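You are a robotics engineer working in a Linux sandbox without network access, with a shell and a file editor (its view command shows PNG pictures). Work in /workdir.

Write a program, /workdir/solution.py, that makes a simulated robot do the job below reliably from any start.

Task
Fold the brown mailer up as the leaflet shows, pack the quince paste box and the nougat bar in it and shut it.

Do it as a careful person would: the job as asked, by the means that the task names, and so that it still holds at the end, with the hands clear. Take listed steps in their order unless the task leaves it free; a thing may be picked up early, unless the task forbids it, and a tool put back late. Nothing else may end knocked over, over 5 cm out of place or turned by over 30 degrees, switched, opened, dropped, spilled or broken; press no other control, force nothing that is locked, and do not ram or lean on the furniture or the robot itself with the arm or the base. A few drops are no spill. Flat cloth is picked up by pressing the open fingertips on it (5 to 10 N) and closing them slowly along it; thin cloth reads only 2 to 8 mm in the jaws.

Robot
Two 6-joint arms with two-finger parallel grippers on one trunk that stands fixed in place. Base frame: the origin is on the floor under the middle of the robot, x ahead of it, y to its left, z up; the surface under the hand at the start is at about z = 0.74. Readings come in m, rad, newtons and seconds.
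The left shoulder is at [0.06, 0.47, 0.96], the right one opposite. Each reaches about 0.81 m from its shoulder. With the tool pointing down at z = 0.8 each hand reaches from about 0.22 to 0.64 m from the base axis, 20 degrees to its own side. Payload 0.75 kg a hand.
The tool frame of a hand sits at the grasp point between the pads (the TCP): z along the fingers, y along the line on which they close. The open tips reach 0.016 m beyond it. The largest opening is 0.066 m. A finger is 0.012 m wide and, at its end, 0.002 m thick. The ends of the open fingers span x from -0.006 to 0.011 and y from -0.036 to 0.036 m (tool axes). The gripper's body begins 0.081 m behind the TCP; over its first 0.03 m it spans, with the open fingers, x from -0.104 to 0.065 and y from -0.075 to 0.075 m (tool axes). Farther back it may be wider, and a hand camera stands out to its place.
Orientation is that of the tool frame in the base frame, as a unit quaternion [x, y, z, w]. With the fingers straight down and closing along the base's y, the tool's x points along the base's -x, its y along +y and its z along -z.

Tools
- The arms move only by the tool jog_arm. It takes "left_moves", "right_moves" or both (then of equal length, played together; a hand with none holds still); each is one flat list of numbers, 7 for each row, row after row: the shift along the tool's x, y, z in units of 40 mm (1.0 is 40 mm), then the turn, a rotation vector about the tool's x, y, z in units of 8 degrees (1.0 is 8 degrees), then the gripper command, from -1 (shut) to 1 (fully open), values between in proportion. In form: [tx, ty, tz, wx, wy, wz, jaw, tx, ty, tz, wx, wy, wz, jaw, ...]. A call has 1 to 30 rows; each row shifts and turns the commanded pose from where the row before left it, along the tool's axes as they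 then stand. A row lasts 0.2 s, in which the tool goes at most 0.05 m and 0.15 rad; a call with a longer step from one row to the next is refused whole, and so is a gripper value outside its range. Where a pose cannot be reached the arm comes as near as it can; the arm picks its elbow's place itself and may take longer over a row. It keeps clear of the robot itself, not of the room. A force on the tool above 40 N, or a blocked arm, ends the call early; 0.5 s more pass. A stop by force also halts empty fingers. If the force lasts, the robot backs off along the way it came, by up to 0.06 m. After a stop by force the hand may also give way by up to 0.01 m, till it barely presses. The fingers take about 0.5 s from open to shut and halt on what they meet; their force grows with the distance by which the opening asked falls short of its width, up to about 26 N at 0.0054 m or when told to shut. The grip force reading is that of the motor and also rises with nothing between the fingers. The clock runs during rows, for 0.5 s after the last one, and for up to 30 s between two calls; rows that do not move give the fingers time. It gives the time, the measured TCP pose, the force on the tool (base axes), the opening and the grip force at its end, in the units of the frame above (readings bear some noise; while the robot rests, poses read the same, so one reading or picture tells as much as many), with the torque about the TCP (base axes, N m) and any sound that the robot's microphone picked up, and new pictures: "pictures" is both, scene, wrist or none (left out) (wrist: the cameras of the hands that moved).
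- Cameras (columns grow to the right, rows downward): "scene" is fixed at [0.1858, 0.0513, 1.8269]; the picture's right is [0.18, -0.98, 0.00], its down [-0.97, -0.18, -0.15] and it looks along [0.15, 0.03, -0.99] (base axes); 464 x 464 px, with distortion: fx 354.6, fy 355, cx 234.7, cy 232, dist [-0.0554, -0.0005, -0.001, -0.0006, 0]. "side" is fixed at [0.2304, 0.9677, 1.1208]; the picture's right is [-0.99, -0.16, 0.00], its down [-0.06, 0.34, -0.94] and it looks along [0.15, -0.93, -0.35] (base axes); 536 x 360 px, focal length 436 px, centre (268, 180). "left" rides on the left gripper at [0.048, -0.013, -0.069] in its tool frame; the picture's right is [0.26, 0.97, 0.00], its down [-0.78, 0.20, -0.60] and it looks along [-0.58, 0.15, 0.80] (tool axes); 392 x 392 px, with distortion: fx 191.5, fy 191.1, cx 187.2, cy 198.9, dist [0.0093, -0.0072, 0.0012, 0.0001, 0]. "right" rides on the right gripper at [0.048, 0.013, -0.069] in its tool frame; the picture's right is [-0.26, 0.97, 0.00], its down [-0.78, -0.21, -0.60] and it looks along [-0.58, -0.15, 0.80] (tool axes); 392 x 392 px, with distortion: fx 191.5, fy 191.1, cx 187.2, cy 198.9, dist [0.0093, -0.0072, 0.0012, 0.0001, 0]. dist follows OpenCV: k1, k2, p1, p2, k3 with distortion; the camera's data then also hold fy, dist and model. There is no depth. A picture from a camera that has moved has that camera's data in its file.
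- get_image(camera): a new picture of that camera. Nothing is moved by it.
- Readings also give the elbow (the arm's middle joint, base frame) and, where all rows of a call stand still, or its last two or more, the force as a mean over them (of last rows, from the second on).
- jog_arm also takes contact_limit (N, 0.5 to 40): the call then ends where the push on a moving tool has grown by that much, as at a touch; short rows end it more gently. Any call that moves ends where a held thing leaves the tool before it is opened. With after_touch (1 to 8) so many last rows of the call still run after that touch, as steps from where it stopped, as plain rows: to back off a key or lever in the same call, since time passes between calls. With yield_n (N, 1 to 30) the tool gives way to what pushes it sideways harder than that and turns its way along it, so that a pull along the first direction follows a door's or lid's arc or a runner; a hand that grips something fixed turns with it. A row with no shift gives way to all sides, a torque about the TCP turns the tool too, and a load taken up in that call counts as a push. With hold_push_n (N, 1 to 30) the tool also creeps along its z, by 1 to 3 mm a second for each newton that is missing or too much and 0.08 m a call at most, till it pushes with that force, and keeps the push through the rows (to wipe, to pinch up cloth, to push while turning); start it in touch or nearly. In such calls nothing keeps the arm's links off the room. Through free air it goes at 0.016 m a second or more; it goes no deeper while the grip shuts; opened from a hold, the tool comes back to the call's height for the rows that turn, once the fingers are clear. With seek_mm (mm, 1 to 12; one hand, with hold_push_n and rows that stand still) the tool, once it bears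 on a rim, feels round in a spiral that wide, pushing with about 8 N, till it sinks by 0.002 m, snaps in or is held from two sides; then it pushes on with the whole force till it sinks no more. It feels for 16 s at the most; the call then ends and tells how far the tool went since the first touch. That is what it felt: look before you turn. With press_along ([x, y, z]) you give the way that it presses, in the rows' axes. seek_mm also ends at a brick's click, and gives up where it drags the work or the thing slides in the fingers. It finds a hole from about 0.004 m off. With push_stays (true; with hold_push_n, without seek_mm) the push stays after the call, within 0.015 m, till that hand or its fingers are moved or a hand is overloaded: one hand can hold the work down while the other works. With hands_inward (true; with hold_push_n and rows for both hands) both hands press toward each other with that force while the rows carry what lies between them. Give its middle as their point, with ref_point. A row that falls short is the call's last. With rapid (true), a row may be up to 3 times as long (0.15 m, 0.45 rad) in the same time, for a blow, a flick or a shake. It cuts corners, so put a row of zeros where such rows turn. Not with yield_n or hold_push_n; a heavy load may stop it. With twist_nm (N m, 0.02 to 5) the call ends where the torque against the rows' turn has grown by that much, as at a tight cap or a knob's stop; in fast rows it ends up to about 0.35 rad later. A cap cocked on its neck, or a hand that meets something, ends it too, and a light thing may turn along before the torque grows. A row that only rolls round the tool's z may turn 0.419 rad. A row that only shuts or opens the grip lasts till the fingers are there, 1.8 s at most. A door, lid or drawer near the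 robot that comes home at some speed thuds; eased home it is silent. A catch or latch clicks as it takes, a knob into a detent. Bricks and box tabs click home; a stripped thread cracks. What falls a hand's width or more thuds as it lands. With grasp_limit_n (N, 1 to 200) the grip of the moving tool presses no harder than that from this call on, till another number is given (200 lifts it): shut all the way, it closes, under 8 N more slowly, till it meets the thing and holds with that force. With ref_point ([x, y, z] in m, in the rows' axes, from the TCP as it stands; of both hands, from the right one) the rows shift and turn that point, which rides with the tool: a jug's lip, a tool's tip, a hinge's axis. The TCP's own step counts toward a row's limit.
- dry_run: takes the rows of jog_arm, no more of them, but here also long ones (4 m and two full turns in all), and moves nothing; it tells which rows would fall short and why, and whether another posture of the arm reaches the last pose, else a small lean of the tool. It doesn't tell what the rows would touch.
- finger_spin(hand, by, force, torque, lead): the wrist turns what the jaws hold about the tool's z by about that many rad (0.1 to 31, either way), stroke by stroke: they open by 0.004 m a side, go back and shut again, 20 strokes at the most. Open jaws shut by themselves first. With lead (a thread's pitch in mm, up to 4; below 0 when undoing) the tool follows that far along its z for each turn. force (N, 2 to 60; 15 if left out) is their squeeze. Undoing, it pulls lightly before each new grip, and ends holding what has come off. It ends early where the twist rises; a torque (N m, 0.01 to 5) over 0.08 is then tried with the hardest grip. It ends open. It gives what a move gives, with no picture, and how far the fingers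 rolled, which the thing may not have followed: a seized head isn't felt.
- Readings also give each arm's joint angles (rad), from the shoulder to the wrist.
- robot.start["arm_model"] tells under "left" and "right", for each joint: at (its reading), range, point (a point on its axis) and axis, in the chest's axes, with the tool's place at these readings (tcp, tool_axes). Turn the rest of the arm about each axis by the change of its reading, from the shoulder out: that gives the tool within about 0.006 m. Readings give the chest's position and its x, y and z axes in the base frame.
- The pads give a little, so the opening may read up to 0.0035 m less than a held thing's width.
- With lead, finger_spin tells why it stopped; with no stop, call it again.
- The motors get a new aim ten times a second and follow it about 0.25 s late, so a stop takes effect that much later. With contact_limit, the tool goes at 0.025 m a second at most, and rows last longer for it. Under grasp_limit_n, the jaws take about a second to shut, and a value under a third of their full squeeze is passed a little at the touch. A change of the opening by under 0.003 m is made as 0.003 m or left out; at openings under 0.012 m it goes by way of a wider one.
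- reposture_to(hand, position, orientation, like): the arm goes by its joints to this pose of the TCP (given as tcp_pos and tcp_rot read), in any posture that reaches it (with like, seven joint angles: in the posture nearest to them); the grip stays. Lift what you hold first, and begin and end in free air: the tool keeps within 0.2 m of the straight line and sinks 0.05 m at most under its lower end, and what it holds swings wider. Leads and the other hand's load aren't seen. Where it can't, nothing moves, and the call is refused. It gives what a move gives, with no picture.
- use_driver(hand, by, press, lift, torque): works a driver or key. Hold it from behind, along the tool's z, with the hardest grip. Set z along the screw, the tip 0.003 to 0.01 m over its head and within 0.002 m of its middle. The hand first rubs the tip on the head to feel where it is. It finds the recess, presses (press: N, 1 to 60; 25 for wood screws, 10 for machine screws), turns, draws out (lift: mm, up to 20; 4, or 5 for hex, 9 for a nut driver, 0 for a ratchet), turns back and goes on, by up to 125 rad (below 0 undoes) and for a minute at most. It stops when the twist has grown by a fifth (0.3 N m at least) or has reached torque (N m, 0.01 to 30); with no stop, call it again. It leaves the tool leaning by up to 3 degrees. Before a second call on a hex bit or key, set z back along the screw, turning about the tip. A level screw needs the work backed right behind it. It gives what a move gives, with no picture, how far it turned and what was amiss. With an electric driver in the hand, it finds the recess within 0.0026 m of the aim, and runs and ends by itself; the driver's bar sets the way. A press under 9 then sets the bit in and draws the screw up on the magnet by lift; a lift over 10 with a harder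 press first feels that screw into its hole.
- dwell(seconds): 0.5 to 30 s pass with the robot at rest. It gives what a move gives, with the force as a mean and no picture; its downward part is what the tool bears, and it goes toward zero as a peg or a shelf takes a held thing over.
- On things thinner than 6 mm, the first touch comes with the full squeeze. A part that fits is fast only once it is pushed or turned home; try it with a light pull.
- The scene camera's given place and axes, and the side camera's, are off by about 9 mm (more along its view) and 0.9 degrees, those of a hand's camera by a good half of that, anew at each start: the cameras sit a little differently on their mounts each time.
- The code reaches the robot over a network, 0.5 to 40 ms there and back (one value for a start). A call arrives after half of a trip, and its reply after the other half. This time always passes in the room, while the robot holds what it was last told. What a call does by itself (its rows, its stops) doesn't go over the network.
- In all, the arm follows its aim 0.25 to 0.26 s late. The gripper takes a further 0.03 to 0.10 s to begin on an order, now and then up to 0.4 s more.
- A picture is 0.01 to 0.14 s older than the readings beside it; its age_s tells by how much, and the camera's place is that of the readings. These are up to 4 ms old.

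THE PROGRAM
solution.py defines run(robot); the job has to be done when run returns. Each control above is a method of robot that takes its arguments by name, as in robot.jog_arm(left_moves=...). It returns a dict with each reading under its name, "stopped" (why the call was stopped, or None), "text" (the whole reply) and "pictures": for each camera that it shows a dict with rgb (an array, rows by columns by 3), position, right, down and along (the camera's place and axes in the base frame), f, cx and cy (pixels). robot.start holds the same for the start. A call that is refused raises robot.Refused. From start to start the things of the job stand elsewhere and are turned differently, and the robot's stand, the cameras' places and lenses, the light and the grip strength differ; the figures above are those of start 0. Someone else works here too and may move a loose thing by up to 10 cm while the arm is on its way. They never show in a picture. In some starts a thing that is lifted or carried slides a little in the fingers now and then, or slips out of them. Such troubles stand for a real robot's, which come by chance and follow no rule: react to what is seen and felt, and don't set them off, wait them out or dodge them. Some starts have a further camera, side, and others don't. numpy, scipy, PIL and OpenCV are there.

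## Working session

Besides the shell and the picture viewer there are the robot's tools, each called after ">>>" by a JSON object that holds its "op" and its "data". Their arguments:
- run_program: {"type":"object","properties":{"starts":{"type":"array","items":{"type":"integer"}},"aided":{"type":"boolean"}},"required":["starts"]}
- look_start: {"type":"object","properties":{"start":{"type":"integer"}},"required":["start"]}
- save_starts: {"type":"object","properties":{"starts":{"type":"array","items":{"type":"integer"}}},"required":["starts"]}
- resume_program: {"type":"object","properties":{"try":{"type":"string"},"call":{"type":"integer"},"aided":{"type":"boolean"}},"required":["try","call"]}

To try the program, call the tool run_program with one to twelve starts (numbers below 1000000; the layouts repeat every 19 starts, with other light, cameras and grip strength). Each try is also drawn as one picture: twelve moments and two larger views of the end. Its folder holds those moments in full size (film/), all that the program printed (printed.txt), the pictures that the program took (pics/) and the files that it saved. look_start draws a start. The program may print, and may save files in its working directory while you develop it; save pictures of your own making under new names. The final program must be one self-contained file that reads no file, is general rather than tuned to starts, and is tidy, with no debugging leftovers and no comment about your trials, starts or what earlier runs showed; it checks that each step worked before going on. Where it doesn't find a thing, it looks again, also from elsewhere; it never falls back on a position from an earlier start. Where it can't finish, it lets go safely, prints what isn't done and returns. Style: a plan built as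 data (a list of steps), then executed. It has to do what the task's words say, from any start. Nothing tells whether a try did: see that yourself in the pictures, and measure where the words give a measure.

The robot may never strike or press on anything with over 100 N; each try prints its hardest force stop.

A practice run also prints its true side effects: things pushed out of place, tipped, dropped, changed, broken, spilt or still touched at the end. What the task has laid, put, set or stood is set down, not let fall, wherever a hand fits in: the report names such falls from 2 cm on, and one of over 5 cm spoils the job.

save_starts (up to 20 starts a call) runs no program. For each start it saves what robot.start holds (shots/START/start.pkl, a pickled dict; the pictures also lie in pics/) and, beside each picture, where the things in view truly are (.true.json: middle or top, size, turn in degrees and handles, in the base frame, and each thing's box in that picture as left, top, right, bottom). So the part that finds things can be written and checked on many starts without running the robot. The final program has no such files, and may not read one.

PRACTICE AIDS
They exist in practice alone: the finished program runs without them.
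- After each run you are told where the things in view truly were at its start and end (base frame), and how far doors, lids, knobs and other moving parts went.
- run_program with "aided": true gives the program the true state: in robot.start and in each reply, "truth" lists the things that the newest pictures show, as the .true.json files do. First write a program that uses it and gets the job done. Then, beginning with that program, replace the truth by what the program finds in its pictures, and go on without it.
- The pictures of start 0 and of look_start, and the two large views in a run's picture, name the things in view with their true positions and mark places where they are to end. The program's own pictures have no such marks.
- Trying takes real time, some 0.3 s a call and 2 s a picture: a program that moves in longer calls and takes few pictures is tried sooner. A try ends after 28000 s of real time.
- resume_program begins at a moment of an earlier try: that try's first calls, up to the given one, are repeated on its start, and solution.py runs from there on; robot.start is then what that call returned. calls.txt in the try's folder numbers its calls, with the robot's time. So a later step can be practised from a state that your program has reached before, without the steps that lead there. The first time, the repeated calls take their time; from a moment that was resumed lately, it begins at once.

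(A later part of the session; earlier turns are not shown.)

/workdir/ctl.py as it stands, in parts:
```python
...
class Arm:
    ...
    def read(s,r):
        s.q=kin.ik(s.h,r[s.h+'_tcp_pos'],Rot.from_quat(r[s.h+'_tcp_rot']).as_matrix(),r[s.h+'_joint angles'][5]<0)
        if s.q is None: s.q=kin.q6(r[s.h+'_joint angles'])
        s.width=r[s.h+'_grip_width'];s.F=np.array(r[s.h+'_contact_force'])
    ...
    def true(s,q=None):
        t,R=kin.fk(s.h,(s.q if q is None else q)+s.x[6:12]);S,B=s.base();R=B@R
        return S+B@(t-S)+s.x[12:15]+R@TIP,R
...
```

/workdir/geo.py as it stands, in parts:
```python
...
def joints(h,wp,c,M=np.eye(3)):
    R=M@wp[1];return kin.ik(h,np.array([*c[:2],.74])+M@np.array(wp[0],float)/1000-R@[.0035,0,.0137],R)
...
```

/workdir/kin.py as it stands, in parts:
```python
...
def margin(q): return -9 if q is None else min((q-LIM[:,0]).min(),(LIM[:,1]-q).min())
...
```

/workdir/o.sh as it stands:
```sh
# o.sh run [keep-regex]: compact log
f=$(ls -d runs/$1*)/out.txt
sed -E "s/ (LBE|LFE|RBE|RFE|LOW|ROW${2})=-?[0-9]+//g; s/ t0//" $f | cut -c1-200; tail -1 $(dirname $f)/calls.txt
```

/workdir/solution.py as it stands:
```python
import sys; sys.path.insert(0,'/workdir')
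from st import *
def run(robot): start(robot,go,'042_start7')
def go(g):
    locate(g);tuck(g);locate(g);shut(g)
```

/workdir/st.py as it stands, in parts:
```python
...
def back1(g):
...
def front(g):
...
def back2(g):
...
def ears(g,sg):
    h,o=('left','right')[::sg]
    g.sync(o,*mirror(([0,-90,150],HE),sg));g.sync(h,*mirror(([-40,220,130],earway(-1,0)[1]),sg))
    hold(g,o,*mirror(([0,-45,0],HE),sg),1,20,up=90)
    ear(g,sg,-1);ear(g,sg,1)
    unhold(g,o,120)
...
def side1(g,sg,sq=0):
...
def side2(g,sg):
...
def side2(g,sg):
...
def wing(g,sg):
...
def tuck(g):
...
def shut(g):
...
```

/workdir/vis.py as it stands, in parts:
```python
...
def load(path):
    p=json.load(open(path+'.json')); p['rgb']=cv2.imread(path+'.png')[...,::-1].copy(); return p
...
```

```bash
cd /workdir && ls shots/7 shots/7/pics && python -c "
import json
d=json.load(open('shots/7/pics/000_scene.true.json'))
print(json.dumps(d)[:4500])
print(open('shots/7/pics/000_scene.json').read())
print(open('shots/7/pics/000_left.json').read())
"; for n in 027 033 034 038 041 042 044; do echo == $n; ls runs/${n}_start7 | tr '\n' ' '; done
```

```text
shots/7:
pics
start.pkl

shots/7/pics:
000_left.json
000_left.png
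000_left.true.json
000_right.json
000_right.png
000_right.true.json
000_scene.json
000_scene.png
000_scene.true.json
000_side.json
000_side.png
000_side.true.json
{"time_s": 0.0, "things": [{"name": "brown mailer", "centre": [0.348, 0.02, 0.741], "size": [0.186, 0.113, 0.003], "yaw": -90.0, "tilt": 0, "foot_top_z": [0.74, 0.743], "box": [207, 243, 270, 286]}, {"name": "quince paste box", "centre": [0.379, -0.353, 0.749], "size": [0.11, 0.046, 0.019], "yaw": -91.0, "tilt": 0, "foot_top_z": [0.74, 0.759], "box": [343, 235, 382, 253]}, {"name": "brown mailer inside", "top": [0.352, 0.02, 0.743], "size": [0.142, 0.086], "yaw": -90.0}, {"name": "nougat bar", "centre": [0.384, 0.422, 0.749], "size": [0.125, 0.034, 0.018], "yaw": 41.0, "tilt": 0, "foot_top_z": [0.74, 0.758], "box": [103, 259, 123, 281]}, {"name": "brown mailer left inner wall", "centre": [0.348, 0.214, 0.741], "handles": [[0.348, 0.237, 0.741]], "moves": "turns", "axis": [1.0, 0.0, 0.0], "pivot": [0.348, 0.183, 0.741], "now": 0.0, "shut_open": [90.0, 0.0], "box": [163, 251, 186, 287]}, {"name": "brown mailer left wall top", "centre": [0.348, 0.18, 0.741], "moves": "turns", "axis": [1.0, 0.0, 0.0], "pivot": [0.348, 0.176, 0.741], "now": 0.0, "shut_open": [90.0, 0.0], "box": [184, 250, 189, 287]}, {"name": "brown mailer left back ear", "centre": [0.435, 0.135, 0.741], "handles": [[0.431, 0.154, 0.741]], "moves": "turns", "axis": [1.0, 0.0, 0.0], "pivot": [0.437, 0.11, 0.741], "now": 0.0, "shut_open": [90.0, 0.0], "box": [190, 228, 208, 248]}, {"name": "brown mailer left outer wall", "centre": [0.348, 0.145, 0.741], "moves": "turns", "axis": [1.0, 0.0, 0.0], "pivot": [0.348, 0.113, 0.741], "now": -0.0, "shut_open": [90.0, 0.0], "box": [186, 247, 210, 288]}, {"name": "brown mailer left lid wing", "centre": [0.523,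 0.125, 0.741], "handles": [[0.534, 0.148, 0.741]], "moves": "turns", "axis": [1.0, 0.0, 0.0], "pivot": [0.521, 0.102, 0.741], "now": 0.0, "shut_open": [90.0, 0.0], "box": [191, 194, 210, 226]}, {"name": "brown mailer left front ear", "centre": [0.261, 0.135, 0.741], "handles": [[0.265, 0.154, 0.741]], "moves": "turns", "axis": [1.0, 0.0, 0.0], "pivot": [0.259, 0.11, 0.741], "now": -0.0, "shut_open": [90.0, 0.0], "box": [194, 287, 212, 306]}, {"name": "brown mailer back wall", "centre": [0.436, 0.02, 0.741], "moves": "turns", "axis": [0.0, -1.0, 0.0], "pivot": [0.405, 0.02, 0.741], "now": -0.0, "shut_open": [90.0, 0.0], "box": [207, 223, 269, 247]}, {"name": "brown mailer right front ear", "centre": [0.261, -0.095, 0.741], "handles": [[0.265, -0.114, 0.741]], "moves": "turns", "axis": [-1.0, 0.0, 0.0], "pivot": [0.259, -0.07, 0.741], "now": -0.0, "shut_open": [90.0, 0.0], "box": [272, 281, 290, 302]}, {"name": "brown mailer right outer wall", "centre": [0.348, -0.105, 0.741], "moves": "turns", "axis": [-1.0, 0.0, 0.0], "pivot": [0.348, -0.073, 0.741], "now": -0.0, "shut_open": [90.0, 0.0], "box": [270, 241, 287, 282]}, {"name": "brown mailer lid", "centre": [0.522, 0.02, 0.741], "moves": "turns", "axis": [0.0, -1.0, 0.0], "pivot": [0.468, 0.02, 0.741], "now": -0.0, "shut_open": [90.0, 0.0], "box": [207, 189, 264, 227]}, {"name": "brown mailer right wall top", "centre": [0.348, -0.14, 0.741], "moves": "turns", "axis": [-1.0, 0.0, 0.0], "pivot": [0.348, -0.136, 0.741], "now": 0.0, "shut_open": [90.0, 0.0]}, {"name": "brown mailer front wall", "centre": [0.26, 0.02, 0.741], "moves": "turns", "axis": [0.0, 1.0, 0.0], "pivot": [0.292, 0.02, 0.741], "now": 0.0, "shut_open": [90.0, 0.0], "box": [211, 282, 274, 307]}]}
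{"position": [0.1965, 0.053, 1.8479], "right": [-0.0828, -0.9966, 0.0], "down": [-0.9742, 0.081, -0.2109], "along": [0.2101, -0.0175, -0.9775], "f": 373.9, "cx": 234.7, "cy": 232.0, "fy": 374.4, "dist": [-0.0554, -0.0005, -0.001, -0.0006, 0], "model": "radial", "age_s": 0.132}
{"position": [0.3608, 0.2183, 1.0497], "right": [-0.2529, 0.9674, 0.0112], "down": [0.7833, 0.198, 0.5893], "along": [0.5679, 0.1578, -0.8078], "f": 191.5, "cx": 187.2, "cy": 198.9, "fy": 191.1, "dist": [0.0093, -0.0072, 0.0012, 0.0001, 0], "model": "radial", "age_s": 0.106}
== 027
calls.txt film film.png log.pkl out.txt pics printed.txt solution.py == 033
calls.txt film film.png log.pkl out.txt pics printed.txt solution.py == 034
calls.txt film film.png log.pkl out.txt pics printed.txt solution.py == 038
calls.txt film film.png log.pkl out.txt pics printed.txt solution.py == 041
calls.txt film film.png log.pkl out.txt pics printed.txt solution.py == 042
calls.txt film film.png log.pkl out.txt pics printed.txt solution.py == 044
calls.txt film film.png log.pkl out.txt pics printed.txt solution.py 
```

```bash
cd /workdir && cat runs/005_start7/solution.py; echo; cat errm.py | head -20; cat runs/027_start7/solution.py; echo; sh o.sh 027
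```

```text
import sys; sys.path.insert(0,'/workdir')
from lib import *
import kin
def run(robot):
    g=Rig(robot)
    c,M=g.mailer()
    g.sync('right',[0.33,-0.35,1.0],D)
    g.sync('left',[0.33,0.35,1.0],D)
    g.log.append(('scene',robot.get_image(camera='scene'),None))
    rng=np.random.default_rng(1)
    for h,sg in(('left',1),('right',-1)):
        n=0
        while n<22:
            R=lean(rng.uniform(-180,180),rng.uniform(0,35),sg*rng.uniform(-110,70))
            p=c+M@np.array([rng.uniform(-0.03,0.15),sg*rng.uniform(0,0.2),rng.uniform(0.04,0.14)])
            q=kin.ik(h,tip(p,R),R)
            if kin.margin(q)<0.15 or q[4]<0.4 or R[0,2]>0.25: continue
            n+=1
            g.move(**{h:[(g.cmd[h][0]*[1,1,0]+[0,0,0.86],g.cmd[h][1]),(tip(p,R)*[1,1,0]+[0,0,0.86],R),(tip(p,R),R,1),(tip(p,R),R,1)]},pic='wrist',tag='cal')
            if 'short' in g.r['text']: g.cmd[h]=g.meas(h)
        g.move(**{h:[(g.cmd[h][0]+[0,0,0.1],g.cmd[h][1]),([0.33,0.35*sg,1.0],D)]})
    g.save()
    print('\n'*3)

from flat import *
import kin,fr
np.set_printoptions(precision=2,suppress=True,linewidth=200)
out=pickle.load(open('fits.pkl','rb'))
def prep(it):
    h,r,cm,f,c,M=it;p=r['pictures'][h];R=Rot.from_quat(r[h+'_tcp_rot']).as_matrix();t=np.array(r[h+'_tcp_pos'])
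    q=kin.ik(h,t,R);cp=campose(p);k=abs(f['e'])<0.8
    return dict(h=h,p=p,q=q,e=kin.ik(h,*cm[h])-q,g=fr.grav(h,q),cam=(R.T@(cp[0]-t),R.T@cp[1]),W=(f['X']@M.T+c)[k],uv=f['q'][k],n=f['n'][k],f=f)
def model(d,x):
    g=d['g'].sum(0)
    dq=x[6:12]+x[12:18]*g/np.array([1,1,.4,.05,.05,1])+x[18:24]*np.tanh(d['g'][2]/0.01)+x[24:30]*np.tanh(d['e']/0.002)
    t,R=kin.fk(d['h'],d['q']+dq)
    return t+R@(d['cam'][0]+x[:3]),R@Rot.from_rotvec(x[3:6]).as_matrix()@d['cam'][1]
for run in out:
  for h in kin.SG:
    Ds=[prep(it) for it in out[run] if it[0]==h]
    for name,on in(('off',[0,1]),('off+grav',[0,1,2]),('+gsign',[0,1,2,3]),('+dir',[0,1,2,4]),('all',[0,1,2,3,4])):
        sig=np.r_[[.004]*3,[.01]*3,[.02]*6,[.01]*18]*np.repeat([1,1]+[1 if i in on else 1e-4 for i in(2,3,4)],6)
        def res(z):
            x=z*sig;return np.concatenate([((proj(d['p'],model(d,x),d['W'])-d['uv'])*d['n']).sum(1)/np.sqrt(len(d['W'])/10) for d in Ds]+[z*0.5])
import sys; sys.path.insert(0,'/workdir')
from st import *
def run(robot): start(robot,go)
def go(g):
    back1(g)
    locate(g)
    drag(g,'right',(0.375,0.02))
    unhold(g,'right')
    locate(g)
    front(g)
    locate(g)
    back2(g)
    locate(g)
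    ears(g,1);locate(g);ears(g,-1);locate(g);g.look('side')

2 sync R[148, -101, 146] e[-1.8, -0.7, -4.4] F[1, 1, 2] | M0 
4 sync L[144, 202, 144] e[-5.6, 2.0, -6.3] F[-6, 4, -1] | M0 
5  R[173, -54, 14] e[-1.8, 0.9, -1.3] F[-8, -6, 2] | M0 
7 hold R[174, -53, 4] e[-0.6, 2.1, -0.5] F[5, -3, 21] | M[0, 0, 1] y0 
9  L[181, 109, 14] e[-1.4, -0.3, -0.8] F[1, -1, 1] | M[0, 0, 1] y0 
12 in L[182, 101, 2] e[0.1, 0.9, -0.0] F[-4, 16, 12] | M[0, 0, 1] y0 
14 lift L[182, 94, 29] e[0.3, 2.8, -3.1] F[-11, 21, 7] | M[0, 0, 1] y0 LLW=30
16 off L[184, 114, 31] e[1.8, -0.4, 2.0] F[11, -7, -2] | M[0, 0, 1] y0 LLW=10
18  L[183, 122, 28] e[0.9, 0.6, -0.4] F[-7, 3, 2] | M[0, 0, 1] y0 LLW=10
20 under L[183, 100, 23] e[1.3, 2.3, -0.6] F[-7, 4, 2] | M[0, 0, 1] y0 LLW=11
22 up L[183, 87, 48] e[1.3, 4.0, -1.7] F[0, 2, -6] | M[0, 0, 1] y0 LLW=43
24 slide L[183, 87, 17] e[1.0, 1.9, -1.9] F[-6, 4, 2] | M[0, 0, 1] y0 LLW=40
26 pinch L[184, 92, 12] e[2.0, -0.3, -0.9] F[6, -1, 6] | M[0, 1, 1] y0 LLW=46
27  R[174, -54, 46] e[-1.2, 0.7, 0.8] F[7, 4, -2] | M[0, 1, 1] y0 LLW=46
30  R[-16, -30, 60] e[-1.0, -0.0, 0.4] F[6, 9, -3] | M[0, 1, 1] y0 LLW=46
31  R[-17, -16, 10] e[-1.7, -0.7, -1.7] F[-1, -2, 2] | M[0, 1, 1] y0 LLW=46
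32 hold R[-17, -16, 1] e[-2.1, -0.7, -0.7] F[5, 11, 32] | M[0, 1, 0] y0 LLW=46
38 lifted L[57, 100, 127] e[5.3, 2.6, 2.2] F[8, -4, -5] | M[-1, 1, 0] y1 BW=91 L=-5
50 back L[134, 100, 99] e[0.8, 3.1, -2.4] F[-6, 4, 2] | M[-2, 1, 0] y1 BW=51
52 open L[132, 171, 101] e[-0.5, 1.1, 0.3] F[6, -1, -5] | M[-2, 1, 0] y1 BW=47 LLW=10
located [0.346 0.021 0.74 ] 1.0
54 drag R[15, -19, 2] e[-0.6, -1.6, -0.4] F[-4, -4, 17] | M[31, -2, 0] y-1 BW=43 LLW=11
56  R[17, -16, 83] e[1.7, 0.7, 0.5] F[-1, -1, -2] | M[31, -2, 0] y-1 BW=43 LLW=11
located [0.377 0.019 0.74 ] -1.0
57  R[1, -90, 131] e[1.2, 0.4, 0.7] F[5, 7, 1] | M[0, 0, 0] y-1 BW=43 LLW=11
61 sync R[6, -93, 108] e[-3.6, -2.8, -21.9] F[5, 5, -2] | M[0, 0, 0] y-1 BW=43 LLW=11
63  R[30, -58, 11] e[-0.1, 0.3, -0.6] F[-1, -1, 2] | M[0, 0, 0] y-1 BW=43 LLW=11
64 hold R[30, -57, 4] e[-0.0, 1.4, 2.2] F[9, 0, 28] | M[1, 1, 0] y-1 BW=43 LLW=11
67 sync L[-94, 68, 128] e[-3.6, 7.7, -21.9] F[0, -1, -3] | M[1, 1, 0] y-1 BW=43
69  L[-93, -26, 13] e[-0.1, 1.9, -1.7] F[0, 0, 2] | M[1, 1, 0] y-1 BW=43
72 in L[-84, -27, 0] e[0.1, 1.2, -2.1] F[-20, 9, 7] | M[1, 1, 0] y-1 BW=43
75 lift L[-50, -23, 51] e[10.5, 4.7, 0.3] F[-7, 4, 0] | M[1, 1, 0] y-1 BW=43 FW=64
77 off L[-95, -28, 42] e[-0.1, -0.3, 1.9] F[5, -8, -3] | M[1, 1, 0] y-1 BW=43 FW=29
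79 under L[-90, 32, 15] e[1.6, -3.7, 2.7] F[-1, 2, 1] | M[1, 1, 0] y-1 BW=43 FW=29
83 push 60 L[-51, 37, 52] e[2.6, -0.4, 1.2] F[-3, 1, -7] | M[0, 1, 0] y-1 BW=43 FW=62
   M[0, 1, 0] y-1 BW=43 FW=62
85 push 100 L[-23, 36, 59] e[4.9, -0.1, 2.9] F[-7, 4, 3] | M[0, 1, 0] y-2 BW=43 FW=103
   M[0, 1, 0] y-2 BW=43 FW=103
87 push 148 L[3, 38, 35] e[2.7, 1.8, 2.2] F[-9, 9, 16] | M[0, 1, 0] y-2 BW=43 FW=145
   M[0, 1, 0] y-2 BW=43 FW=146
   M[0, 1, 0] y-2 BW=43 FW=150
103 ease L[-44, 37, 128] e[-0.3, -0.4, 0.9] F[-1, 1, -3] | M[0, 1, 0] y-2 BW=43 FW=89
   M[0, 1, 0] y-2 BW=43 FW=89
located [0.377 0.02  0.74 ] -2.0
105  R[32, -58, 102] e[0.6, 0.6, 0.2] F[-1, -1, -3] | M[0, 0, 0] y-2 BW=43 FW=89
106  L[-41, 199, 169] e[-0.7, -0.7, -0.9] F[4, -4, -1] R[0, -89, 130] e[-0.3, 1.2, -0.1] F[6, 5, -1] | M[0, 0, 0] y-2 BW=43 FW=89
110 sync R[-6, -44, 122] e[-1.3, -4.0, -7.7] F[-6, -9, -1] | M[0, 0, 0] y-2 BW=43 FW=89
112  R[-11, -4, 11] e[-1.3, 0.8, -0.8] F[1, 3, 1] | M[0, 0, 0] y-2 BW=43 FW=89
114 hold R[-12, -5, 2] e[-2.2, -0.3, -0.4] F[3, 11, 33] | M[0, 0, 0] y-2 BW=43 FW=89
116 sync L[133, 199, 96] e[-4.7, -0.9, -7.0] F[-7, 0, 3] | M[0, 0, 0] y-2 BW=43 FW=89 LLW=11
118 on L[150, 67, 87] e[-0.6, 0.7, -1.9] F[-6, 3, 4] | M[0, 0, 0] y-2 BW=43 FW=89 LLW=11
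120 pinch L[151, 66, 87] e[1.0, 0.2, -2.5] F[-7, 2, 3] | M[0, 0, 0] y-2 BW=43 FW=89 LLW=7
121 b52 l-15 F[-14.   0. -13.] L[146, 67, 91] e[-1.4, 0.5, 0.5] F[18, -2, 3] | M[0, 0, 0] y-2 BW=52 FW=89 L=-13 LLW=7
122 b68 l-38 F[-11.   0. -10.] L[135, 66, 92] e[-1.5, 0.4, -0.3] F[14, -1, 2] | M[0, 0, 0] y-2 BW=69 FW=89 L=-38 LLW=7
123 b82 l-54 F[-11.   0. -10.] L[119, 66, 93] e[-3.8, 0.2, -1.6] F[12, -1, 2] | M[0, 0, 0] y-2 BW=86 FW=89 L=-58 LLW=7
125 b96 l-64 F[-10.   0. -12.] L[100, 66, 95] e[-5.3, 0.1, -4.4] F[10, 0, 2] | M[0, 0, 0] y-2 BW=102 FW=89 L=-72 LLW=8
126 b108 l-70 F[ -9.   0. -13.] L[80, 66, 94] e[-8.5, -0.1, -7.4] F[9, 0, 1] | M[0, 0, 0] y-2 BW=118 FW=89 L=-81 LLW=7
   M[0, 0, 0] y-2 BW=118 FW=89 L=-81 LLW=7
128  R[-11, -3, 84] e[-1.1, 1.6, 2.0] F[-1, -1, -3] | M[-2, -1, 0] y-2 BW=118 FW=89 L=-81 LLW=7
130 holder off R[-44, -199, 150] e[1.0, 0.6, 0.0] F[4, 4, 0] | M[-3, -1, 0] y-2 BW=118 L=-81 LLW=7
133 b130 l-72 F[ -4.   0. -16.] L[43, 65, 98] e[-7.5, -0.7, -7.6] F[6, -2, 4] | M[-5, 0, 1] y-2 BW=137 FW=89 L=-80 LLW=7
135 b150 l-75 F[  0.   0. -18.] L[20, 66, 101] e[1.9, 0.5, 5.3] F[5, -4, 10] | M[-4, 0, 1] y-2 t1 BW=142 FW=89 L=-68 LLW=8
   M[-4, 0, 1] y-2 t1 BW=142 FW=89 L=-68 LLW=8
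   M[-4, 0, 1] y-2 BW=145 FW=89 L=-70 LLW=8
150 ease L[104, 67, 111] e[-0.1, 0.6, -0.9] F[-6, 2, 3] | M[2, -2, 1] y-1 BW=89 L=-43 LLW=7
153 open L[104, 170, 113] e[0.3, -0.2, 1.2] F[6, -1, -5] | M[2, -2, 0] y-1 L=-43 LLW=10
   M[2, -2, 0] y-1 L=-43 LLW=10
located [0.379 0.018 0.74 ] -1.0
155 sync R[-17, -95, 144] e[-4.7, -4.6, -6.4] F[-6, -5, 0] | M[0, 0, 0] y-1 FW=89 L=-43 LLW=10
157 sync L[-41, 221, 120] e[-1.0, 0.9, -9.6] F[5, -1, -3] | M[0, 0, 0] y-1 BW=79 FW=89 L=-43
158  R[-14, -46, 11] e[-2.1, -0.7, -0.6] F[1, 0, 2] | M[0, 0, 0] y-1 BW=79 FW=89 L=-43
160 hold R[-14, -45, 3] e[-1.5, 0.2, 1.3] F[1, 0, 27] | M[0, 0, 0] y-1 BW=79 FW=89 L=-43
163 ear L[-78, 134, 27] e[-0.1, 12.2, 1.0] F[-1, -1, 0] STOP stopped in row 10 (left hand): the force on the tool passed its limit at 40 N (the readings are from | M[5, -6, 0] y-1 BW=76 FW=86
165 ear 60 L[-25, 111, 33] e[4.8, -2.4, 7.3] F[-4, 6, 1] | M[23, -38, 1] y-11 BW=71 FW=91 L=-44
167 ear 125 L[-27, 67, 35] e[-0.9, -6.5, 8.7] F[-4, 4, 2] | M[26, -50, 0] y-14 BW=71 FW=87 L=-44
   M[26, -51, 0] y-15 BW=71 FW=86 L=-44
180 ear off L[-29, 162, 73] e[1.8, -1.5, 6.5] F[4, -2, -4] | M[26, -51, 0] y-15 BW=71 FW=86 L=-44
183 ear L[87, 118, 36] e[4.0, -2.4, 10.3] F[-4, 3, 4] | M[26, -51, 0] y-15 BW=71 FW=86 LLW=10
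185 ear 60 L[33, 111, 36] e[1.5, -4.4, 9.9] F[5, -3, -3] | M[26, -51, 0] y-15 BW=71 FW=86 L=-44
187 ear 125 L[33, 69, 38] e[6.4, -4.6, 12.5] F[-4, 3, 2] | M[26, -51, 0] y-15 BW=71 FW=86 LLW=10
   M[26, -51, 0] y-15 BW=71 FW=86 LLW=10
200 ear off L[34, 163, 73] e[2.3, -2.3, 7.4] F[4, -3, -4] | M[26, -51, 0] y-15 BW=71 FW=86 L=-44
202  R[-3, -39, 164] e[9.0, 6.0, 41.6] F[-1, 0, -2] | M[26, -51, 0] y-15 BW=71 FW=86 L=-44 LLW=10
located [ 0.405 -0.033  0.74 ] -15.0
204 sync L[-15, 93, 142] e[-3.0, 3.0, -7.9] F[-6, 5, -1] | M[0, 0, 0] y-15 BW=71 FW=86 L=-44 LLW=10
206 sync R[-42, -220, 122] e[-2.1, -0.5, -8.2] F[5, 2, -3] | M[0, 0, 0] y-15 BW=71 FW=86 LLW=10
208  L[-13, 45, 12] e[-1.0, 0.0, -0.3] F[1, -2, 2] | M[0, 0, 0] y-15 BW=71 FW=86 L=-44 LLW=10
209 hold L[-13, 45, 3] e[-1.4, 0.2, 0.7] F[0, 4, 30] | M[1, 0, 0] y-15 BW=71 FW=86 L=-44 LLW=10
212 ear R[-84, -132, 24] e[-6.6, -9.9, -2.5] F[3, 3, -2] STOP stopped in row 10 (right hand): the force on the tool passed its limit at 40 N (the readings are fro | M[12, 6, 0] y-11 BW=71 FW=81 L=-44
214 ear 60 R[-27, -109, 38] e[3.7, 4.1, 12.2] F[-5, -3, 2] | M[36, 18, 0] y-4 BW=70 FW=82
216 ear 125 R[-29, -68, 38] e[-3.1, 5.6, 12.1] F[-3, -3, 3] | M[41, 25, 0] y-1 BW=70 FW=82
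   M[41, 25, 0] y-1 BW=70 FW=82
230 ear off R[-29, -161, 75] e[1.3, 2.1, 9.3] F[4, 4, -4] | M[41, 25, 0] y-1 BW=70 FW=82
232 ear R[85, -120, 38] e[2.0, 1.0, 12.2] F[-4, -3, 4] | M[41, 25, 0] y-1 BW=70 FW=82
234 ear 60 R[30, -111, 38] e[-0.9, 3.6, 12.2] F[4, 2, -4] | M[41, 25, 0] y-1 BW=70 FW=82
236 ear 125 R[31, -67, 42] e[4.4, 6.1, 16.3] F[-4, -4, 3] | M[41, 25, 0] y-1 BW=70 FW=82
   M[41, 25, 0] y-1 BW=70 FW=82
250 ear off R[33, -163, 76] e[1.2, 1.9, 10.3] F[4, 3, -3] | M[41, 25, 0] y-1 BW=70 FW=82
252  L[-3, 42, 169] e[9.4, -2.5, 47.2] F[-1, 1, -2] | M[41, 25, 0] y-1 BW=70 FW=82 L=-44 LLW=11
located [ 0.446 -0.008  0.74 ] -1.0
   M[0, 0, 0] y-1 BW=70 FW=82 L=-44 LLW=11
108 251.6 s get_image
```

```bash
cd /workdir && for n in 033 034 038 041 042 044; do echo "== $n"; tail -3 runs/${n}_start7/solution.py; echo; done; sh o.sh 033 | cut -c1-170; python - <<'E'
import json,glob,numpy as np
for i in range(19):
    T={}
    for f in glob.glob(f'shots/{i}/pics/*.true.json'):
        for t in json.load(open(f))['things']: T[t['name']]=t
    m=T['brown mailer'];o=f"{i} M{m['centre'][:2]} {m['yaw']+90:.0f}"
    for n in T:
        if not n.startswith('brown'): o+=f" {n[:3]}{T[n].get('centre')[:2]} {T[n].get('yaw')}"
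    print(o)
E
```

```text
== 033
    ears(g,-1);locate(g);ears(g,1);locate(g)
    side1(g,1,1);side2(g,1)
    unhold(g,'right',120);locate(g)

== 034
    ear(g,1,1);unhold(g,'right',120);locate(g)
    side1(g,1,1);side2(g,1)
    unhold(g,'right',120);locate(g)

== 038
    g.move(left=[([0,88,130],R,.8)],tag='up',pic='wrist')
    g.r=g.robot.dwell(seconds=15);g.look('left')
    unhold(g,'right',120);locate(g)

== 041
    locate(g)
    wing(g,1)
    locate(g)

== 042
    g.move(right=[([0,-220,190],g.goal('right')[1],1)],left=[([-20,220,170],g.goal('left')[1],1)])
    locate(g)
    pack(g,-1);locate(g);pack(g,1);locate(g)

== 044
def run(robot): start(robot,go,'042_start7')
def go(g):
    locate(g);tuck(g);locate(g);shut(g)

103 resumed after ease L[-14, 36, 128] e[-0.3, -0.6, 0.8] F[-1, 0, -4] R[57, -58, 4] e[-1.3, 1.1, 2.5] F[7, -1, 30] | M[29, 0, 0] y-2 BW=43 FW=89
located [0.377 0.02  0.74 ] -2.0
105  R[31, -58, 103] e[-0.1, 0.7, 0.9] F[1, 0, -3] | M[0, 0, 0] y-2 BW=43 FW=89
106  L[-40, 199, 169] e[-0.2, -0.9, -1.0] F[4, -4, -1] R[0, -90, 130] e[0.5, 0.3, -0.4] F[6, 5, 0] | M[0, 0, 0] y-2 BW=43 FW=89
110 sync R[-5, -44, 123] e[-0.3, -4.0, -7.5] F[-6, -9, 0] | M[0, 0, 0] y-2 BW=43 FW=89
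112  R[-12, -4, 12] e[-2.2, 0.9, 0.2] F[2, 2, 1] | M[0, 0, 0] y-2 BW=43 FW=89
114 hold R[-12, -5, 1] e[-1.9, 0.4, -0.7] F[3, 12, 32] | M[0, 0, 0] y-2 BW=43 FW=89
116 sync L[133, 199, 96] e[-4.6, -0.9, -7.0] F[-6, 0, 2] | M[0, 0, 0] y-2 BW=43 FW=89 LLW=11
118 on L[150, 66, 87] e[-0.5, 0.5, -1.8] F[-8, 3, 3] | M[0, 0, 0] y-2 BW=43 FW=89 LLW=11
120 pinch L[151, 66, 87] e[0.6, 0.2, -2.1] F[-7, 4, 3] | M[0, 0, 0] y-2 BW=43 FW=89 LLW=8
121 b52 l-15 F[-10.   0. -10.] L[147, 66, 90] e[-0.5, 0.2, -0.4] F[14, -2, 1] | M[0, 0, 0] y-2 BW=51 FW=89 L=-12 LLW=7
122 b68 l-38 F[-8.  0. -8.] L[136, 66, 93] e[-1.0, 0.4, 0.5] F[14, -2, 1] | M[0, 0, 0] y-2 BW=68 FW=89 L=-35 LLW=7
123 b82 l-54 F[-8.  0. -8.] L[121, 66, 94] e[-2.1, 0.0, -0.3] F[12, -4, 1] | M[0, 0, 0] y-2 BW=84 FW=89 L=-54 LLW=7
125 b96 l-64 F[-8.  0. -9.] L[103, 66, 98] e[-2.1, -0.1, -1.5] F[11, -3, 0] | M[0, 0, 0] y-2 BW=98 FW=89 L=-66 LLW=7
126 b108 l-70 F[ -7.   0. -10.] L[85, 66, 99] e[-3.8, -0.1, -3.2] F[11, -2, 0] | M[0, 0, 0] y-2 BW=112 FW=89 L=-74 LLW=7
   M[0, 0, 0] y-2 BW=112 FW=89 L=-74 LLW=7
128  R[-11, -3, 83] e[-1.3, 1.6, 0.9] F[0, -1, -3] | M[-7, -1, 0] y-2 BW=108 FW=89 L=-71 LLW=7
130 holder off R[-44, -199, 150] e[1.0, 0.6, -0.2] F[4, 5, 0] | M[-8, -1, 0] y-2 BW=108 L=-71 LLW=7
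132 b130 l-72 F[ -4.   0. -16.] L[42, 64, 99] e[-8.8, -1.8, -6.7] F[5, -2, 4] | M[-8, -1, 0] y-2 BW=135 FW=89 L=-80 LLW=7
134 b146 l-76 F[ -2.   0. -22.] L[24, 65, 100] e[-2.1, -1.3, 2.0] F[6, -4, 12] | M[-8, -1, 1] y-2 BW=142 FW=89 L=-73 LLW=7
135 b158 l-80 F[ -2.   0. -26.] L[14, 64, 97] e[2.3, -1.7, 8.1] F[4, -2, 30] | M[-8, -1, 0] y-2 BW=147 FW=89 L=-72 LLW=7
   M[-8, -1, 0] y-2 BW=147 FW=89 L=-72 LLW=7
   M[-8, -1, 0] y-2 BW=163 FW=89 L=-86 LLW=7
151 ease L[99, 65, 110] e[-0.8, -0.5, -1.6] F[-6, 2, 2] | M[5, -6, 2] y0 t1 BW=95 L=-49 LLW=6
154 open L[99, 170, 113] e[-0.3, -0.0, 0.8] F[6, -2, -5] | M[5, -6, 0] y0 L=-49 LLW=10
   M[5, -6, 0] y0 L=-49 LLW=10
located [0.382 0.014 0.74 ] 0.0
158 sync L[-5, 97, 125] e[-5.5, 7.0, -25.1] F[0, 0, -2] | M0 BW=91 FW=89 L=-49 LLW=10
160 sync R[-44, -220, 118] e[-3.6, -0.4, -11.7] F[5, 2, -2] | M0 BW=91 FW=89 L=-49 LLW=10
162  L[0, 45, 12] e[-0.2, -0.4, -0.5] F[2, -1, 2] | M0 BW=88 FW=87 L=-49 LLW=10
163 hold L[0, 45, 2] e[-0.2, 0.1, -0.1] F[5, -4, 28] | M0 BW=87 FW=86 L=-49 LLW=10
166 ear R[-100, -122, 17] e[-0.1, 0.1, -1.0] F[-2, -3, 2] | M[0, 1, 0] y0 BW=87 FW=86 L=-49 LLW=10
168 ear 60 R[-26, -114, 19] e[0.7, 0.8, 0.5] F[-3, -4, 3] | M[0, 1, 0] y0 BW=87 FW=86 L=-49
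171 ear 125 R[-27, -68, 18] e[-3.8, 3.4, -0.0] F[-3, -4, 2] | M[0, 1, 0] y0 BW=87 FW=83 L=-49
   M[0, 1, 0] y0 BW=87 FW=83 L=-49
184 ear off R[-29, -178, 58] e[0.2, 0.3, 0.1] F[4, 3, -4] | M[0, 1, 0] y0 BW=87 FW=83 L=-49
187 ear R[101, -123, 18] e[0.9, -1.2, -0.1] F[-5, -3, 2] | M[0, 1, 0] y0 BW=87 FW=83 L=-49
190 ear 60 R[28, -114, 19] e[-1.5, 1.4, 0.5] F[4, 2, -4] | M[1, 2, 0] y1 BW=83 FW=83
192 ear 125 R[28, -69, 21] e[1.7, 2.2, 3.0] F[-4, -5, 3] | M[1, 2, 0] y1 BW=82 FW=83
   M[1, 2, 0] y1 BW=82 FW=83
205 ear off R[33, -178, 57] e[0.4, -0.1, -0.8] F[5, 4, -4] | M[1, 2, 0] y1 BW=82 FW=83
207  L[1, 44, 124] e[0.6, -0.8, 2.1] F[-1, 1, -3] | M[0, 2, 0] y1 BW=82 FW=83 L=-49 LLW=10
located [0.382 0.016 0.74 ] 1.0
211 sync R[-2, -93, 143] e[-2.1, -3.5, -6.9] F[-5, -6, -1] | M[0, 0, 0] y1 BW=82 FW=83 L=-49 LLW=10
215 sync L[-43, 221, 120] e[-3.1, 0.7, -10.0] F[5, -2, -2] | M[0, 0, 0] y1 BW=82 FW=83 L=-49
216  R[-1, -45, 11] e[-1.1, -0.1, -0.7] F[2, 2, 2] | M[0, 0, 0] y1 BW=82 FW=83 L=-49
218 hold R[-1, -45, 2] e[-1.0, 0.3, 0.4] F[4, 4, 26] | M[0, 1, 0] y1 BW=82 FW=83 L=-49
220 ear L[-100, 122, 17] e[0.1, 0.1, -0.9] F[-3, 4, 3] | M[0, 1, 0] y1 BW=82 FW=83 L=-49
223 ear 60 L[-27, 113, 18] e[-0.1, -1.8, 0.2] F[-4, 5, 2] | M[0, 1, 0] y1 BW=82 FW=86
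226 ear 125 L[-26, 68, 18] e[-2.7, -3.6, -0.5] F[-3, 3, 2] | M[0, 1, 0] y1 BW=82 FW=84
   M[0, 0, 0] y1 BW=82 FW=84
239 ear off L[-31, 177, 58] e[-1.6, -0.7, 0.5] F[4, -2, -4] | M[0, 0, 0] y1 BW=82 FW=84
242 ear L[104, 124, 18] e[3.6, 2.5, 0.5] F[-3, 5, 3] | M[0, 0, 0] y1 BW=83 FW=84 LLW=10
245 ear 60 L[48, 138, 21] e[18.4, 22.3, 3.3] F[-3, 2, 1] STOP stopped in row 10 (right hand): the force on the tool passed its limit at 40 N (the readings are fro | M[4, 
102 244.6 s jog_arm
0 M[0.297, 0.061] 1 qui[0.348, -0.318] 33.0 nou[0.305, 0.479] 19.0
1 M[0.346, 0.109] 1 qui[0.408, -0.261] 19.0 nou[0.426, 0.564] -78.0
2 M[0.348, -0.03] 0 qui[0.394, -0.431] -124.0 nou[0.403, 0.301] 1.0
3 M[0.292, 0.019] 1 qui[0.309, -0.386] 25.0 nou[0.342, 0.415] 145.0
4 M[0.348, 0.12] 0 qui[0.422, -0.29] -168.0 nou[0.378, 0.492] -165.0
5 M[0.341, -0.081] -3 qui[0.377, -0.447] -84.0 nou[0.393, 0.33] -85.0
6 M[0.348, -0.03] 0 qui[0.405, -0.404] -90.0 nou[0.367, 0.348] -102.0
7 M[0.348, 0.02] 0 qui[0.379, -0.353] -91.0 nou[0.384, 0.422] 41.0
8 M[0.298, -0.03] 0 qui[0.371, -0.422] -34.0 nou[0.309, 0.357] -95.0
9 M[0.298, 0.02] 0 qui[0.323, -0.35] 161.0 nou[0.325, 0.385] 11.0
10 M[0.296, 0.059] -2 qui[0.353, -0.299] -26.0 nou[0.336, 0.449] 114.0
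11 M[0.29, 0.11] 1 qui[0.353, -0.265] -102.0 nou[0.323, 0.532] -120.0
12 M[0.348, -0.03] 0 qui[0.406, -0.385] 8.0 nou[0.402, 0.341] 150.0
13 M[0.294, -0.036] -4 qui[0.335, -0.431] -78.0 nou[0.313, 0.366] 90.0
14 M[0.298, -0.08] 0 qui[0.308, -0.459] 47.0 nou[0.355, 0.318] 179.0
15 M[0.298, -0.08] 0 qui[0.356, -0.481] -169.0 nou[0.327, 0.285] -2.0
16 M[0.348, 0.02] 0 qui[0.358, -0.381] 108.0 nou[0.392, 0.396] -118.0
17 M[0.344, 0.117] -1 qui[0.376, -0.259] -107.0 nou[0.414, 0.528] -100.0
18 M[0.298, 0.12] 0 qui[0.336, -0.284] 95.0 nou[0.361, 0.46] 2.0
```

```bash
cd /workdir && python - <<'E'
import pickle,numpy as np,cv2
sel=[('027',['off','lifted','open','ease']),('038',['up']),('041',['side','off']),('044',['open','over'])]
ims=[]
for n,tags in sel:
    L=pickle.load(open(f'runs/{n}_start7/log.pkl','rb'))
    for i,(t,r,_) in enumerate(L):
        if t in tags and r.get('pictures'):
            for h,p in r['pictures'].items():
                if h in('left','right') and not (n=='038' and h=='x'):
                    im=p['rgb'][...,::-1].copy();cv2.putText(im,f'{n} {i} {t} {h}',(3,14),0,.5,(0,255,255),1);ims.append(im)
print(len(ims))
ims=ims[:3]+ims[3:][::max(1,(len(ims)-3)//9)]
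ims=ims[:12]
cv2.imwrite('v/a.png',np.vstack([np.hstack(ims[i:i+4]) for i in(0,4,8)]))
E
ls -la --time-style=full-iso runs/005_start7 runs/005_start9 runs/014_start*| grep -E "log.pkl|solution|calls"; tail -1 runs/005_start7/calls.txt runs/005_start9/calls.txt; ls -la --time-style=full-iso runs/027_start7; ls runs/027_start7/pics | wc -l
```

```text
12
-rw-r--r--  1 agent agent      893 1970-01-01 00:00:00.000000000 +0000 calls.txt
-rw-r--r--  1 agent agent 21207492 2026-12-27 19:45:46.506519395 +0000 log.pkl
-rw-r--r--  1 agent agent     1006 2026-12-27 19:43:58.887781322 +0000 solution.py
-rw-r--r--  1 agent agent      893 1970-01-01 00:00:00.000000000 +0000 calls.txt
-rw-r--r--  1 agent agent 21207911 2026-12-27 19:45:43.046519551 +0000 log.pkl
-rw-r--r--  1 agent agent     1006 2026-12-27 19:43:57.670524283 +0000 solution.py
-rw-r--r--  1 agent agent     610 1970-01-01 00:00:00.000000000 +0000 calls.txt
-rw-r--r--  1 agent agent  232467 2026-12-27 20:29:32.798401452 +0000 log.pkl
-rw-r--r--  1 agent agent    1003 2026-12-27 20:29:01.681364341 +0000 solution.py
-rw-r--r--  1 agent agent    1341 1970-01-01 00:00:00.000000000 +0000 calls.txt
-rw-r--r--  1 agent agent  509357 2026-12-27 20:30:10.578399755 +0000 log.pkl
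-rw-r--r--  1 agent agent    1003 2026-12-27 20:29:00.754417420 +0000 solution.py
total 26840
drwxr-xr-x  4 agent agent     4096 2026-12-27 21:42:47.298204100 +0000 .
drwxr-xr-x 47 agent agent     4096 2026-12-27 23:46:40.013870305 +0000 ..
-rw-r--r--  1 agent agent     2080 1970-01-01 00:00:00.000000000 +0000 calls.txt
drwxr-xr-x  2 agent agent     4096 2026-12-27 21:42:47.278204100 +0000 film
-rw-r--r--  1 agent agent  1065525 1970-01-01 00:00:00.000000000 +0000 film.png
-rw-r--r--  1 agent agent 26374431 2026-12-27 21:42:37.630204534 +0000 log.pkl
-rw-r--r--  1 agent agent     9719 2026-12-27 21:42:37.570204536 +0000 out.txt
drwxr-xr-x  2 agent agent     4096 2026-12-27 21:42:37.546204538 +0000 pics
-rw-r--r--  1 agent agent        0 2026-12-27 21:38:20.538311900 +0000 printed.txt
-rw-r--r--  1 agent agent      312 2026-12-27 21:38:20.084566780 +0000 solution.py
124tail: option used in invalid context -- 1
```

View /workdir/v/a.png

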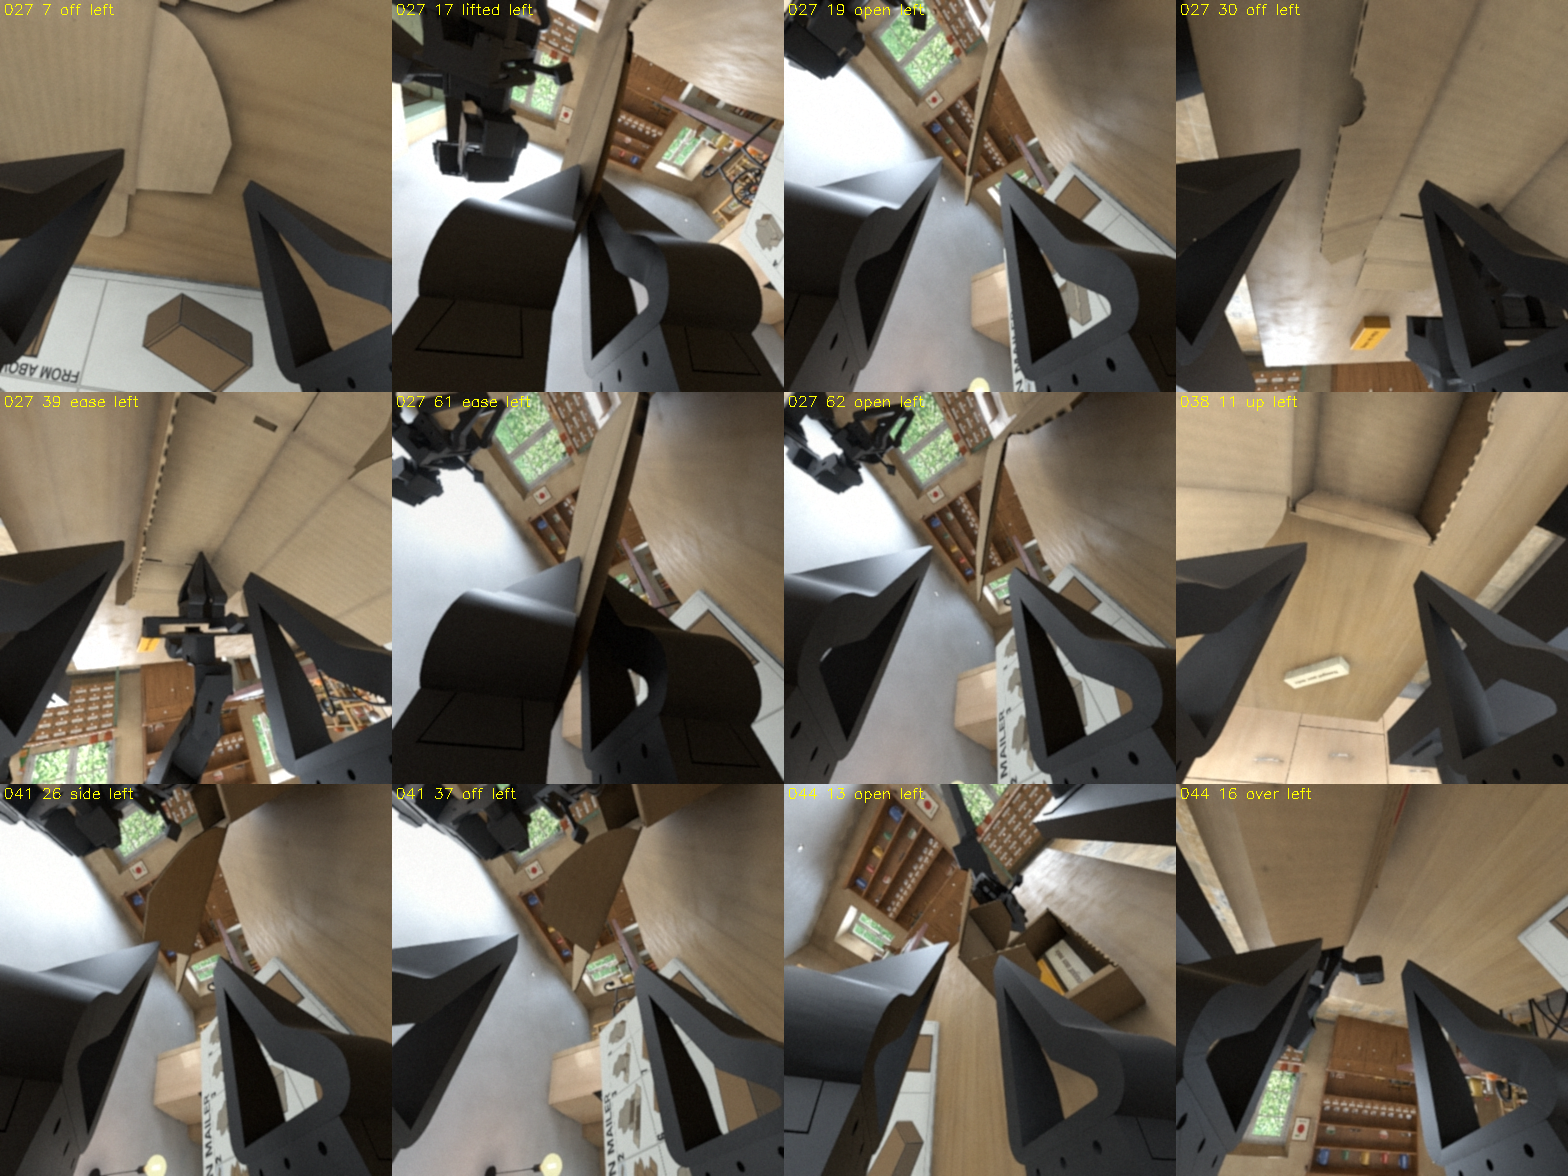

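```bash
cd /workdir && cat > reach.py <<'E'
from st import *
import st,geo
class FA:
    jaw=1;width=0
class FR:
    def dwell(s,**k): return {'left_grasp_force':0,'right_grasp_force':0}
class F:
    def __init__(s): s.w=[];s.g={};s.arm={'left':FA(),'right':FA()};s.robot=FR();s.log=[];s.r=FR().dwell();s.S={'back wall':83,'lid':-46}
    def sync(s,h,p,R): s.g[h]=(np.array(p,float),R);s.w.append((h,'sync',*s.g[h]))
    def goal(s,h): return s.g[h]
    def move(s,left=None,right=None,tag='',**k):
        for h,w in(('left',left),('right',right)):
            for x in w or []: s.g[h]=(np.array(x[0],float),x[1]);s.w.append((h,tag,*s.g[h]))
    def look(s,*a): pass
    def say(s,*a): pass
g=F();ST={}
for n,f in(('back1',lambda:back1(g)),('front',lambda:front(g)),('back2',lambda:back2(g)),('ears',lambda:ears(g,1)),('side',lambda:(side1(g,1,1),side2(g,1))),('wing',lambda:wing(g,1)),('tuck',lambda:tuck(g)),('shut',lambda:shut(g))):
    g.w=[];f();ST[n]=g.w
def dd(h,p,R,c):
    W=np.array([*c,.74])+p/1000-R@[.0035,0,.2134]-[.06,.47*kin.SG[h],.96];return np.linalg.norm(W)*1000
for n,w in ST.items():
    print(n)
    for h in kin.SG:
        ww=[x for x in w if x[0]==h]
        if not ww: continue
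        for x in(.30,.34,.38):
            o=[max((dd(h,p,R,(x,y)),t) for _,t,p,R in ww) for y in(-.08,-.04,0,.04,.08,.12)]
            m=[min(kin.margin(q) for q in[geo.joints(h,(p,R),(x,y)) for _,t,p,R in ww] if q is not None) if o[i][0]<604 else 0 for i,y in enumerate((-.08,-.04,0,.04,.08,.12))]
            print('  ',h[0],x,[int(a[0]) for a in o],o[2][1],np.degrees(m).round().astype(int).tolist())
E
python reach.py
```

```text
back1
   l 0.3 [612, 584, 558, 533, 510, 489] off [0, 8, 15, 18, 16, 15]
   l 0.34 [641, 614, 589, 565, 543, 524] off [0, 0, 6, 13, 18, 20]
   l 0.38 [670, 645, 621, 598, 578, 560] off [0, 0, 0, 2, 9, 14]
   r 0.3 [477, 498, 521, 545, 580, 617]  [26, 22, 19, 14, 8, 0]
   r 0.34 [512, 532, 553, 576, 602, 632]  [20, 17, 12, 6, -4, 0]
   r 0.38 [548, 566, 586, 609, 632, 658]  [13, 9, 3, 0, 0, 0]
front
   l 0.3 [604, 566, 528, 490, 453, 416] off [0, 13, 21, 28, 33, 38]
   l 0.34 [616, 579, 541, 505, 468, 433] off [0, 10, 19, 25, 31, 36]
   l 0.38 [630, 594, 557, 522, 487, 453] off [0, 6, 16, 23, 29, 34]
   r 0.3 [401, 432, 464, 497, 531, 566]  [40, 37, 33, 29, 25, 20]
   r 0.34 [426, 455, 485, 517, 550, 584]  [36, 33, 30, 26, 21, 16]
   r 0.38 [453, 480, 509, 540, 571, 604]  [33, 30, 26, 22, 17, 0]
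back2
   l 0.3 [494, 473, 455, 440, 428, 419] pinch [11, 14, 16, 13, 11, 9]
   l 0.34 [526, 507, 490, 476, 465, 457] pinch [6, 9, 12, 13, 15, 15]
   l 0.38 [559, 541, 525, 512, 502, 495] pinch [0, 4, 7, 9, 10, 11]
   r 0.3 [453, 487, 522, 558, 595, 631]  [33, 28, 22, 14, 4, 0]
   r 0.34 [474, 507, 541, 576, 611, 647]  [30, 24, 18, 10, 0, 0]
   r 0.38 [497, 529, 562, 595, 629, 664]  [26, 21, 14, 3, 0, 0]
ears
   l 0.3 [476, 451, 429, 410, 394, 381] ear [22, 16, 10, 5, 0, -4]
   l 0.34 [507, 484, 464, 446, 431, 420] ear [20, 23, 18, 13, 9, 6]
   l 0.38 [540, 518, 499, 483, 469, 459] ear [14, 18, 21, 22, 18, 15]
   r 0.3 [409, 440, 473, 506, 541, 576]  [36, 32, 29, 25, 19, 11]
   r 0.34 [434, 463, 494, 526, 560, 594]  [36, 32, 27, 22, 15, 6]
   r 0.38 [460, 488, 518, 549, 581, 614]  [32, 28, 23, 18, 10, 0]
side
   l 0.3 [532, 497, 464, 432, 402, 382] up [17, 19, 21, 22, 23, 24]
   l 0.34 [551, 518, 486, 456, 428, 420] up [13, 16, 18, 19, 20, 21]
   l 0.38 [572, 541, 510, 481, 465, 458] up [8, 11, 13, 15, 16, 17]
   r 0.3 [412, 443, 475, 509, 543, 578]  [36, 32, 29, 25, 19, 11]
   r 0.34 [436, 466, 497, 529, 562, 596]  [36, 32, 27, 22, 15, 6]
   r 0.38 [463, 491, 520, 551, 583, 616]  [32, 28, 23, 18, 10, 0]
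wing
   l 0.3 [556, 522, 489, 458, 427, 415] fold [17, 20, 22, 24, 26, 27]
   l 0.34 [576, 544, 512, 482, 457, 455] fold [13, 16, 19, 21, 22, 24]
   l 0.38 [599, 567, 537, 509, 497, 495] fold [9, 12, 15, 17, 19, 20]
   r 0.3 [428, 460, 494, 529, 564, 600]  [37, 33, 28, 22, 15, 5]
   r 0.34 [449, 480, 513, 546, 581, 616]  [35, 30, 25, 19, 11, 0]
   r 0.38 [473, 503, 534, 566, 600, 634]  [31, 27, 21, 15, 5, 0]
tuck
   l 0.3 [488, 467, 448, 432, 420, 411] pinch [20, 23, 25, 27, 28, 29]
   l 0.34 [521, 501, 484, 469, 458, 450] pinch [15, 18, 20, 22, 24, 25]
   l 0.38 [555, 537, 520, 507, 496, 489] pinch [8, 12, 15, 17, 19, 20]
   r 0.3 [271, 288, 309, 334, 361, 391] hold [33, 35, 34, 32, 30, 28]
   r 0.34 [307, 322, 341, 363, 389, 416] hold [34, 33, 32, 30, 28, 25]
   r 0.38 [343, 357, 374, 395, 418, 444] hold [32, 31, 29, 27, 25, 23]
shut
   l 0.3 [597, 565, 533, 503, 475, 448] over [19, 31, 37, 42, 47, 48]
   l 0.34 [617, 586, 556, 527, 500, 474] over [0, 25, 34, 39, 44, 48]
   l 0.38 [639, 609, 580, 552, 527, 502] over [0, 0, 27, 35, 40, 45]
   r 0.3 [271, 288, 309, 334, 361, 391]  [35, 35, 34, 32, 30, 28]
   r 0.34 [307, 322, 341, 363, 389, 416]  [34, 33, 32, 30, 28, 25]
   r 0.38 [343, 357, 374, 395, 418, 444]  [32, 31, 29, 27, 25, 23]
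```

```bash
cd /workdir && python - <<'E'
import cv2,numpy as np,os
ims=[]
for i in (11,3,7,18):
    im=cv2.imread(f'shots/{i}/pics/000_scene.png');im=cv2.resize(im,(464,464));ims.append(im)
    f=f'shots/{i}/pics/000_side.png'
    print(i,os.path.exists(f))
S=[cv2.resize(cv2.imread(f'shots/{i}/pics/000_side.png'),(618,415)) for i in range(19) if os.path.exists(f'shots/{i}/pics/000_side.png')]
print([i for i in range(19) if os.path.exists(f'shots/{i}/pics/000_side.png')])
S=np.hstack(S[:3]);S=cv2.resize(S,(1856,415))
cv2.imwrite('v/a.png',np.vstack([np.hstack(ims),S]))
E
```

```text
11 True
3 True
7 True
18 True
[0, 1, 2, 3, 4, 5, 6, 7, 8, 9, 10, 11, 12, 13, 14, 15, 16, 17, 18]
```

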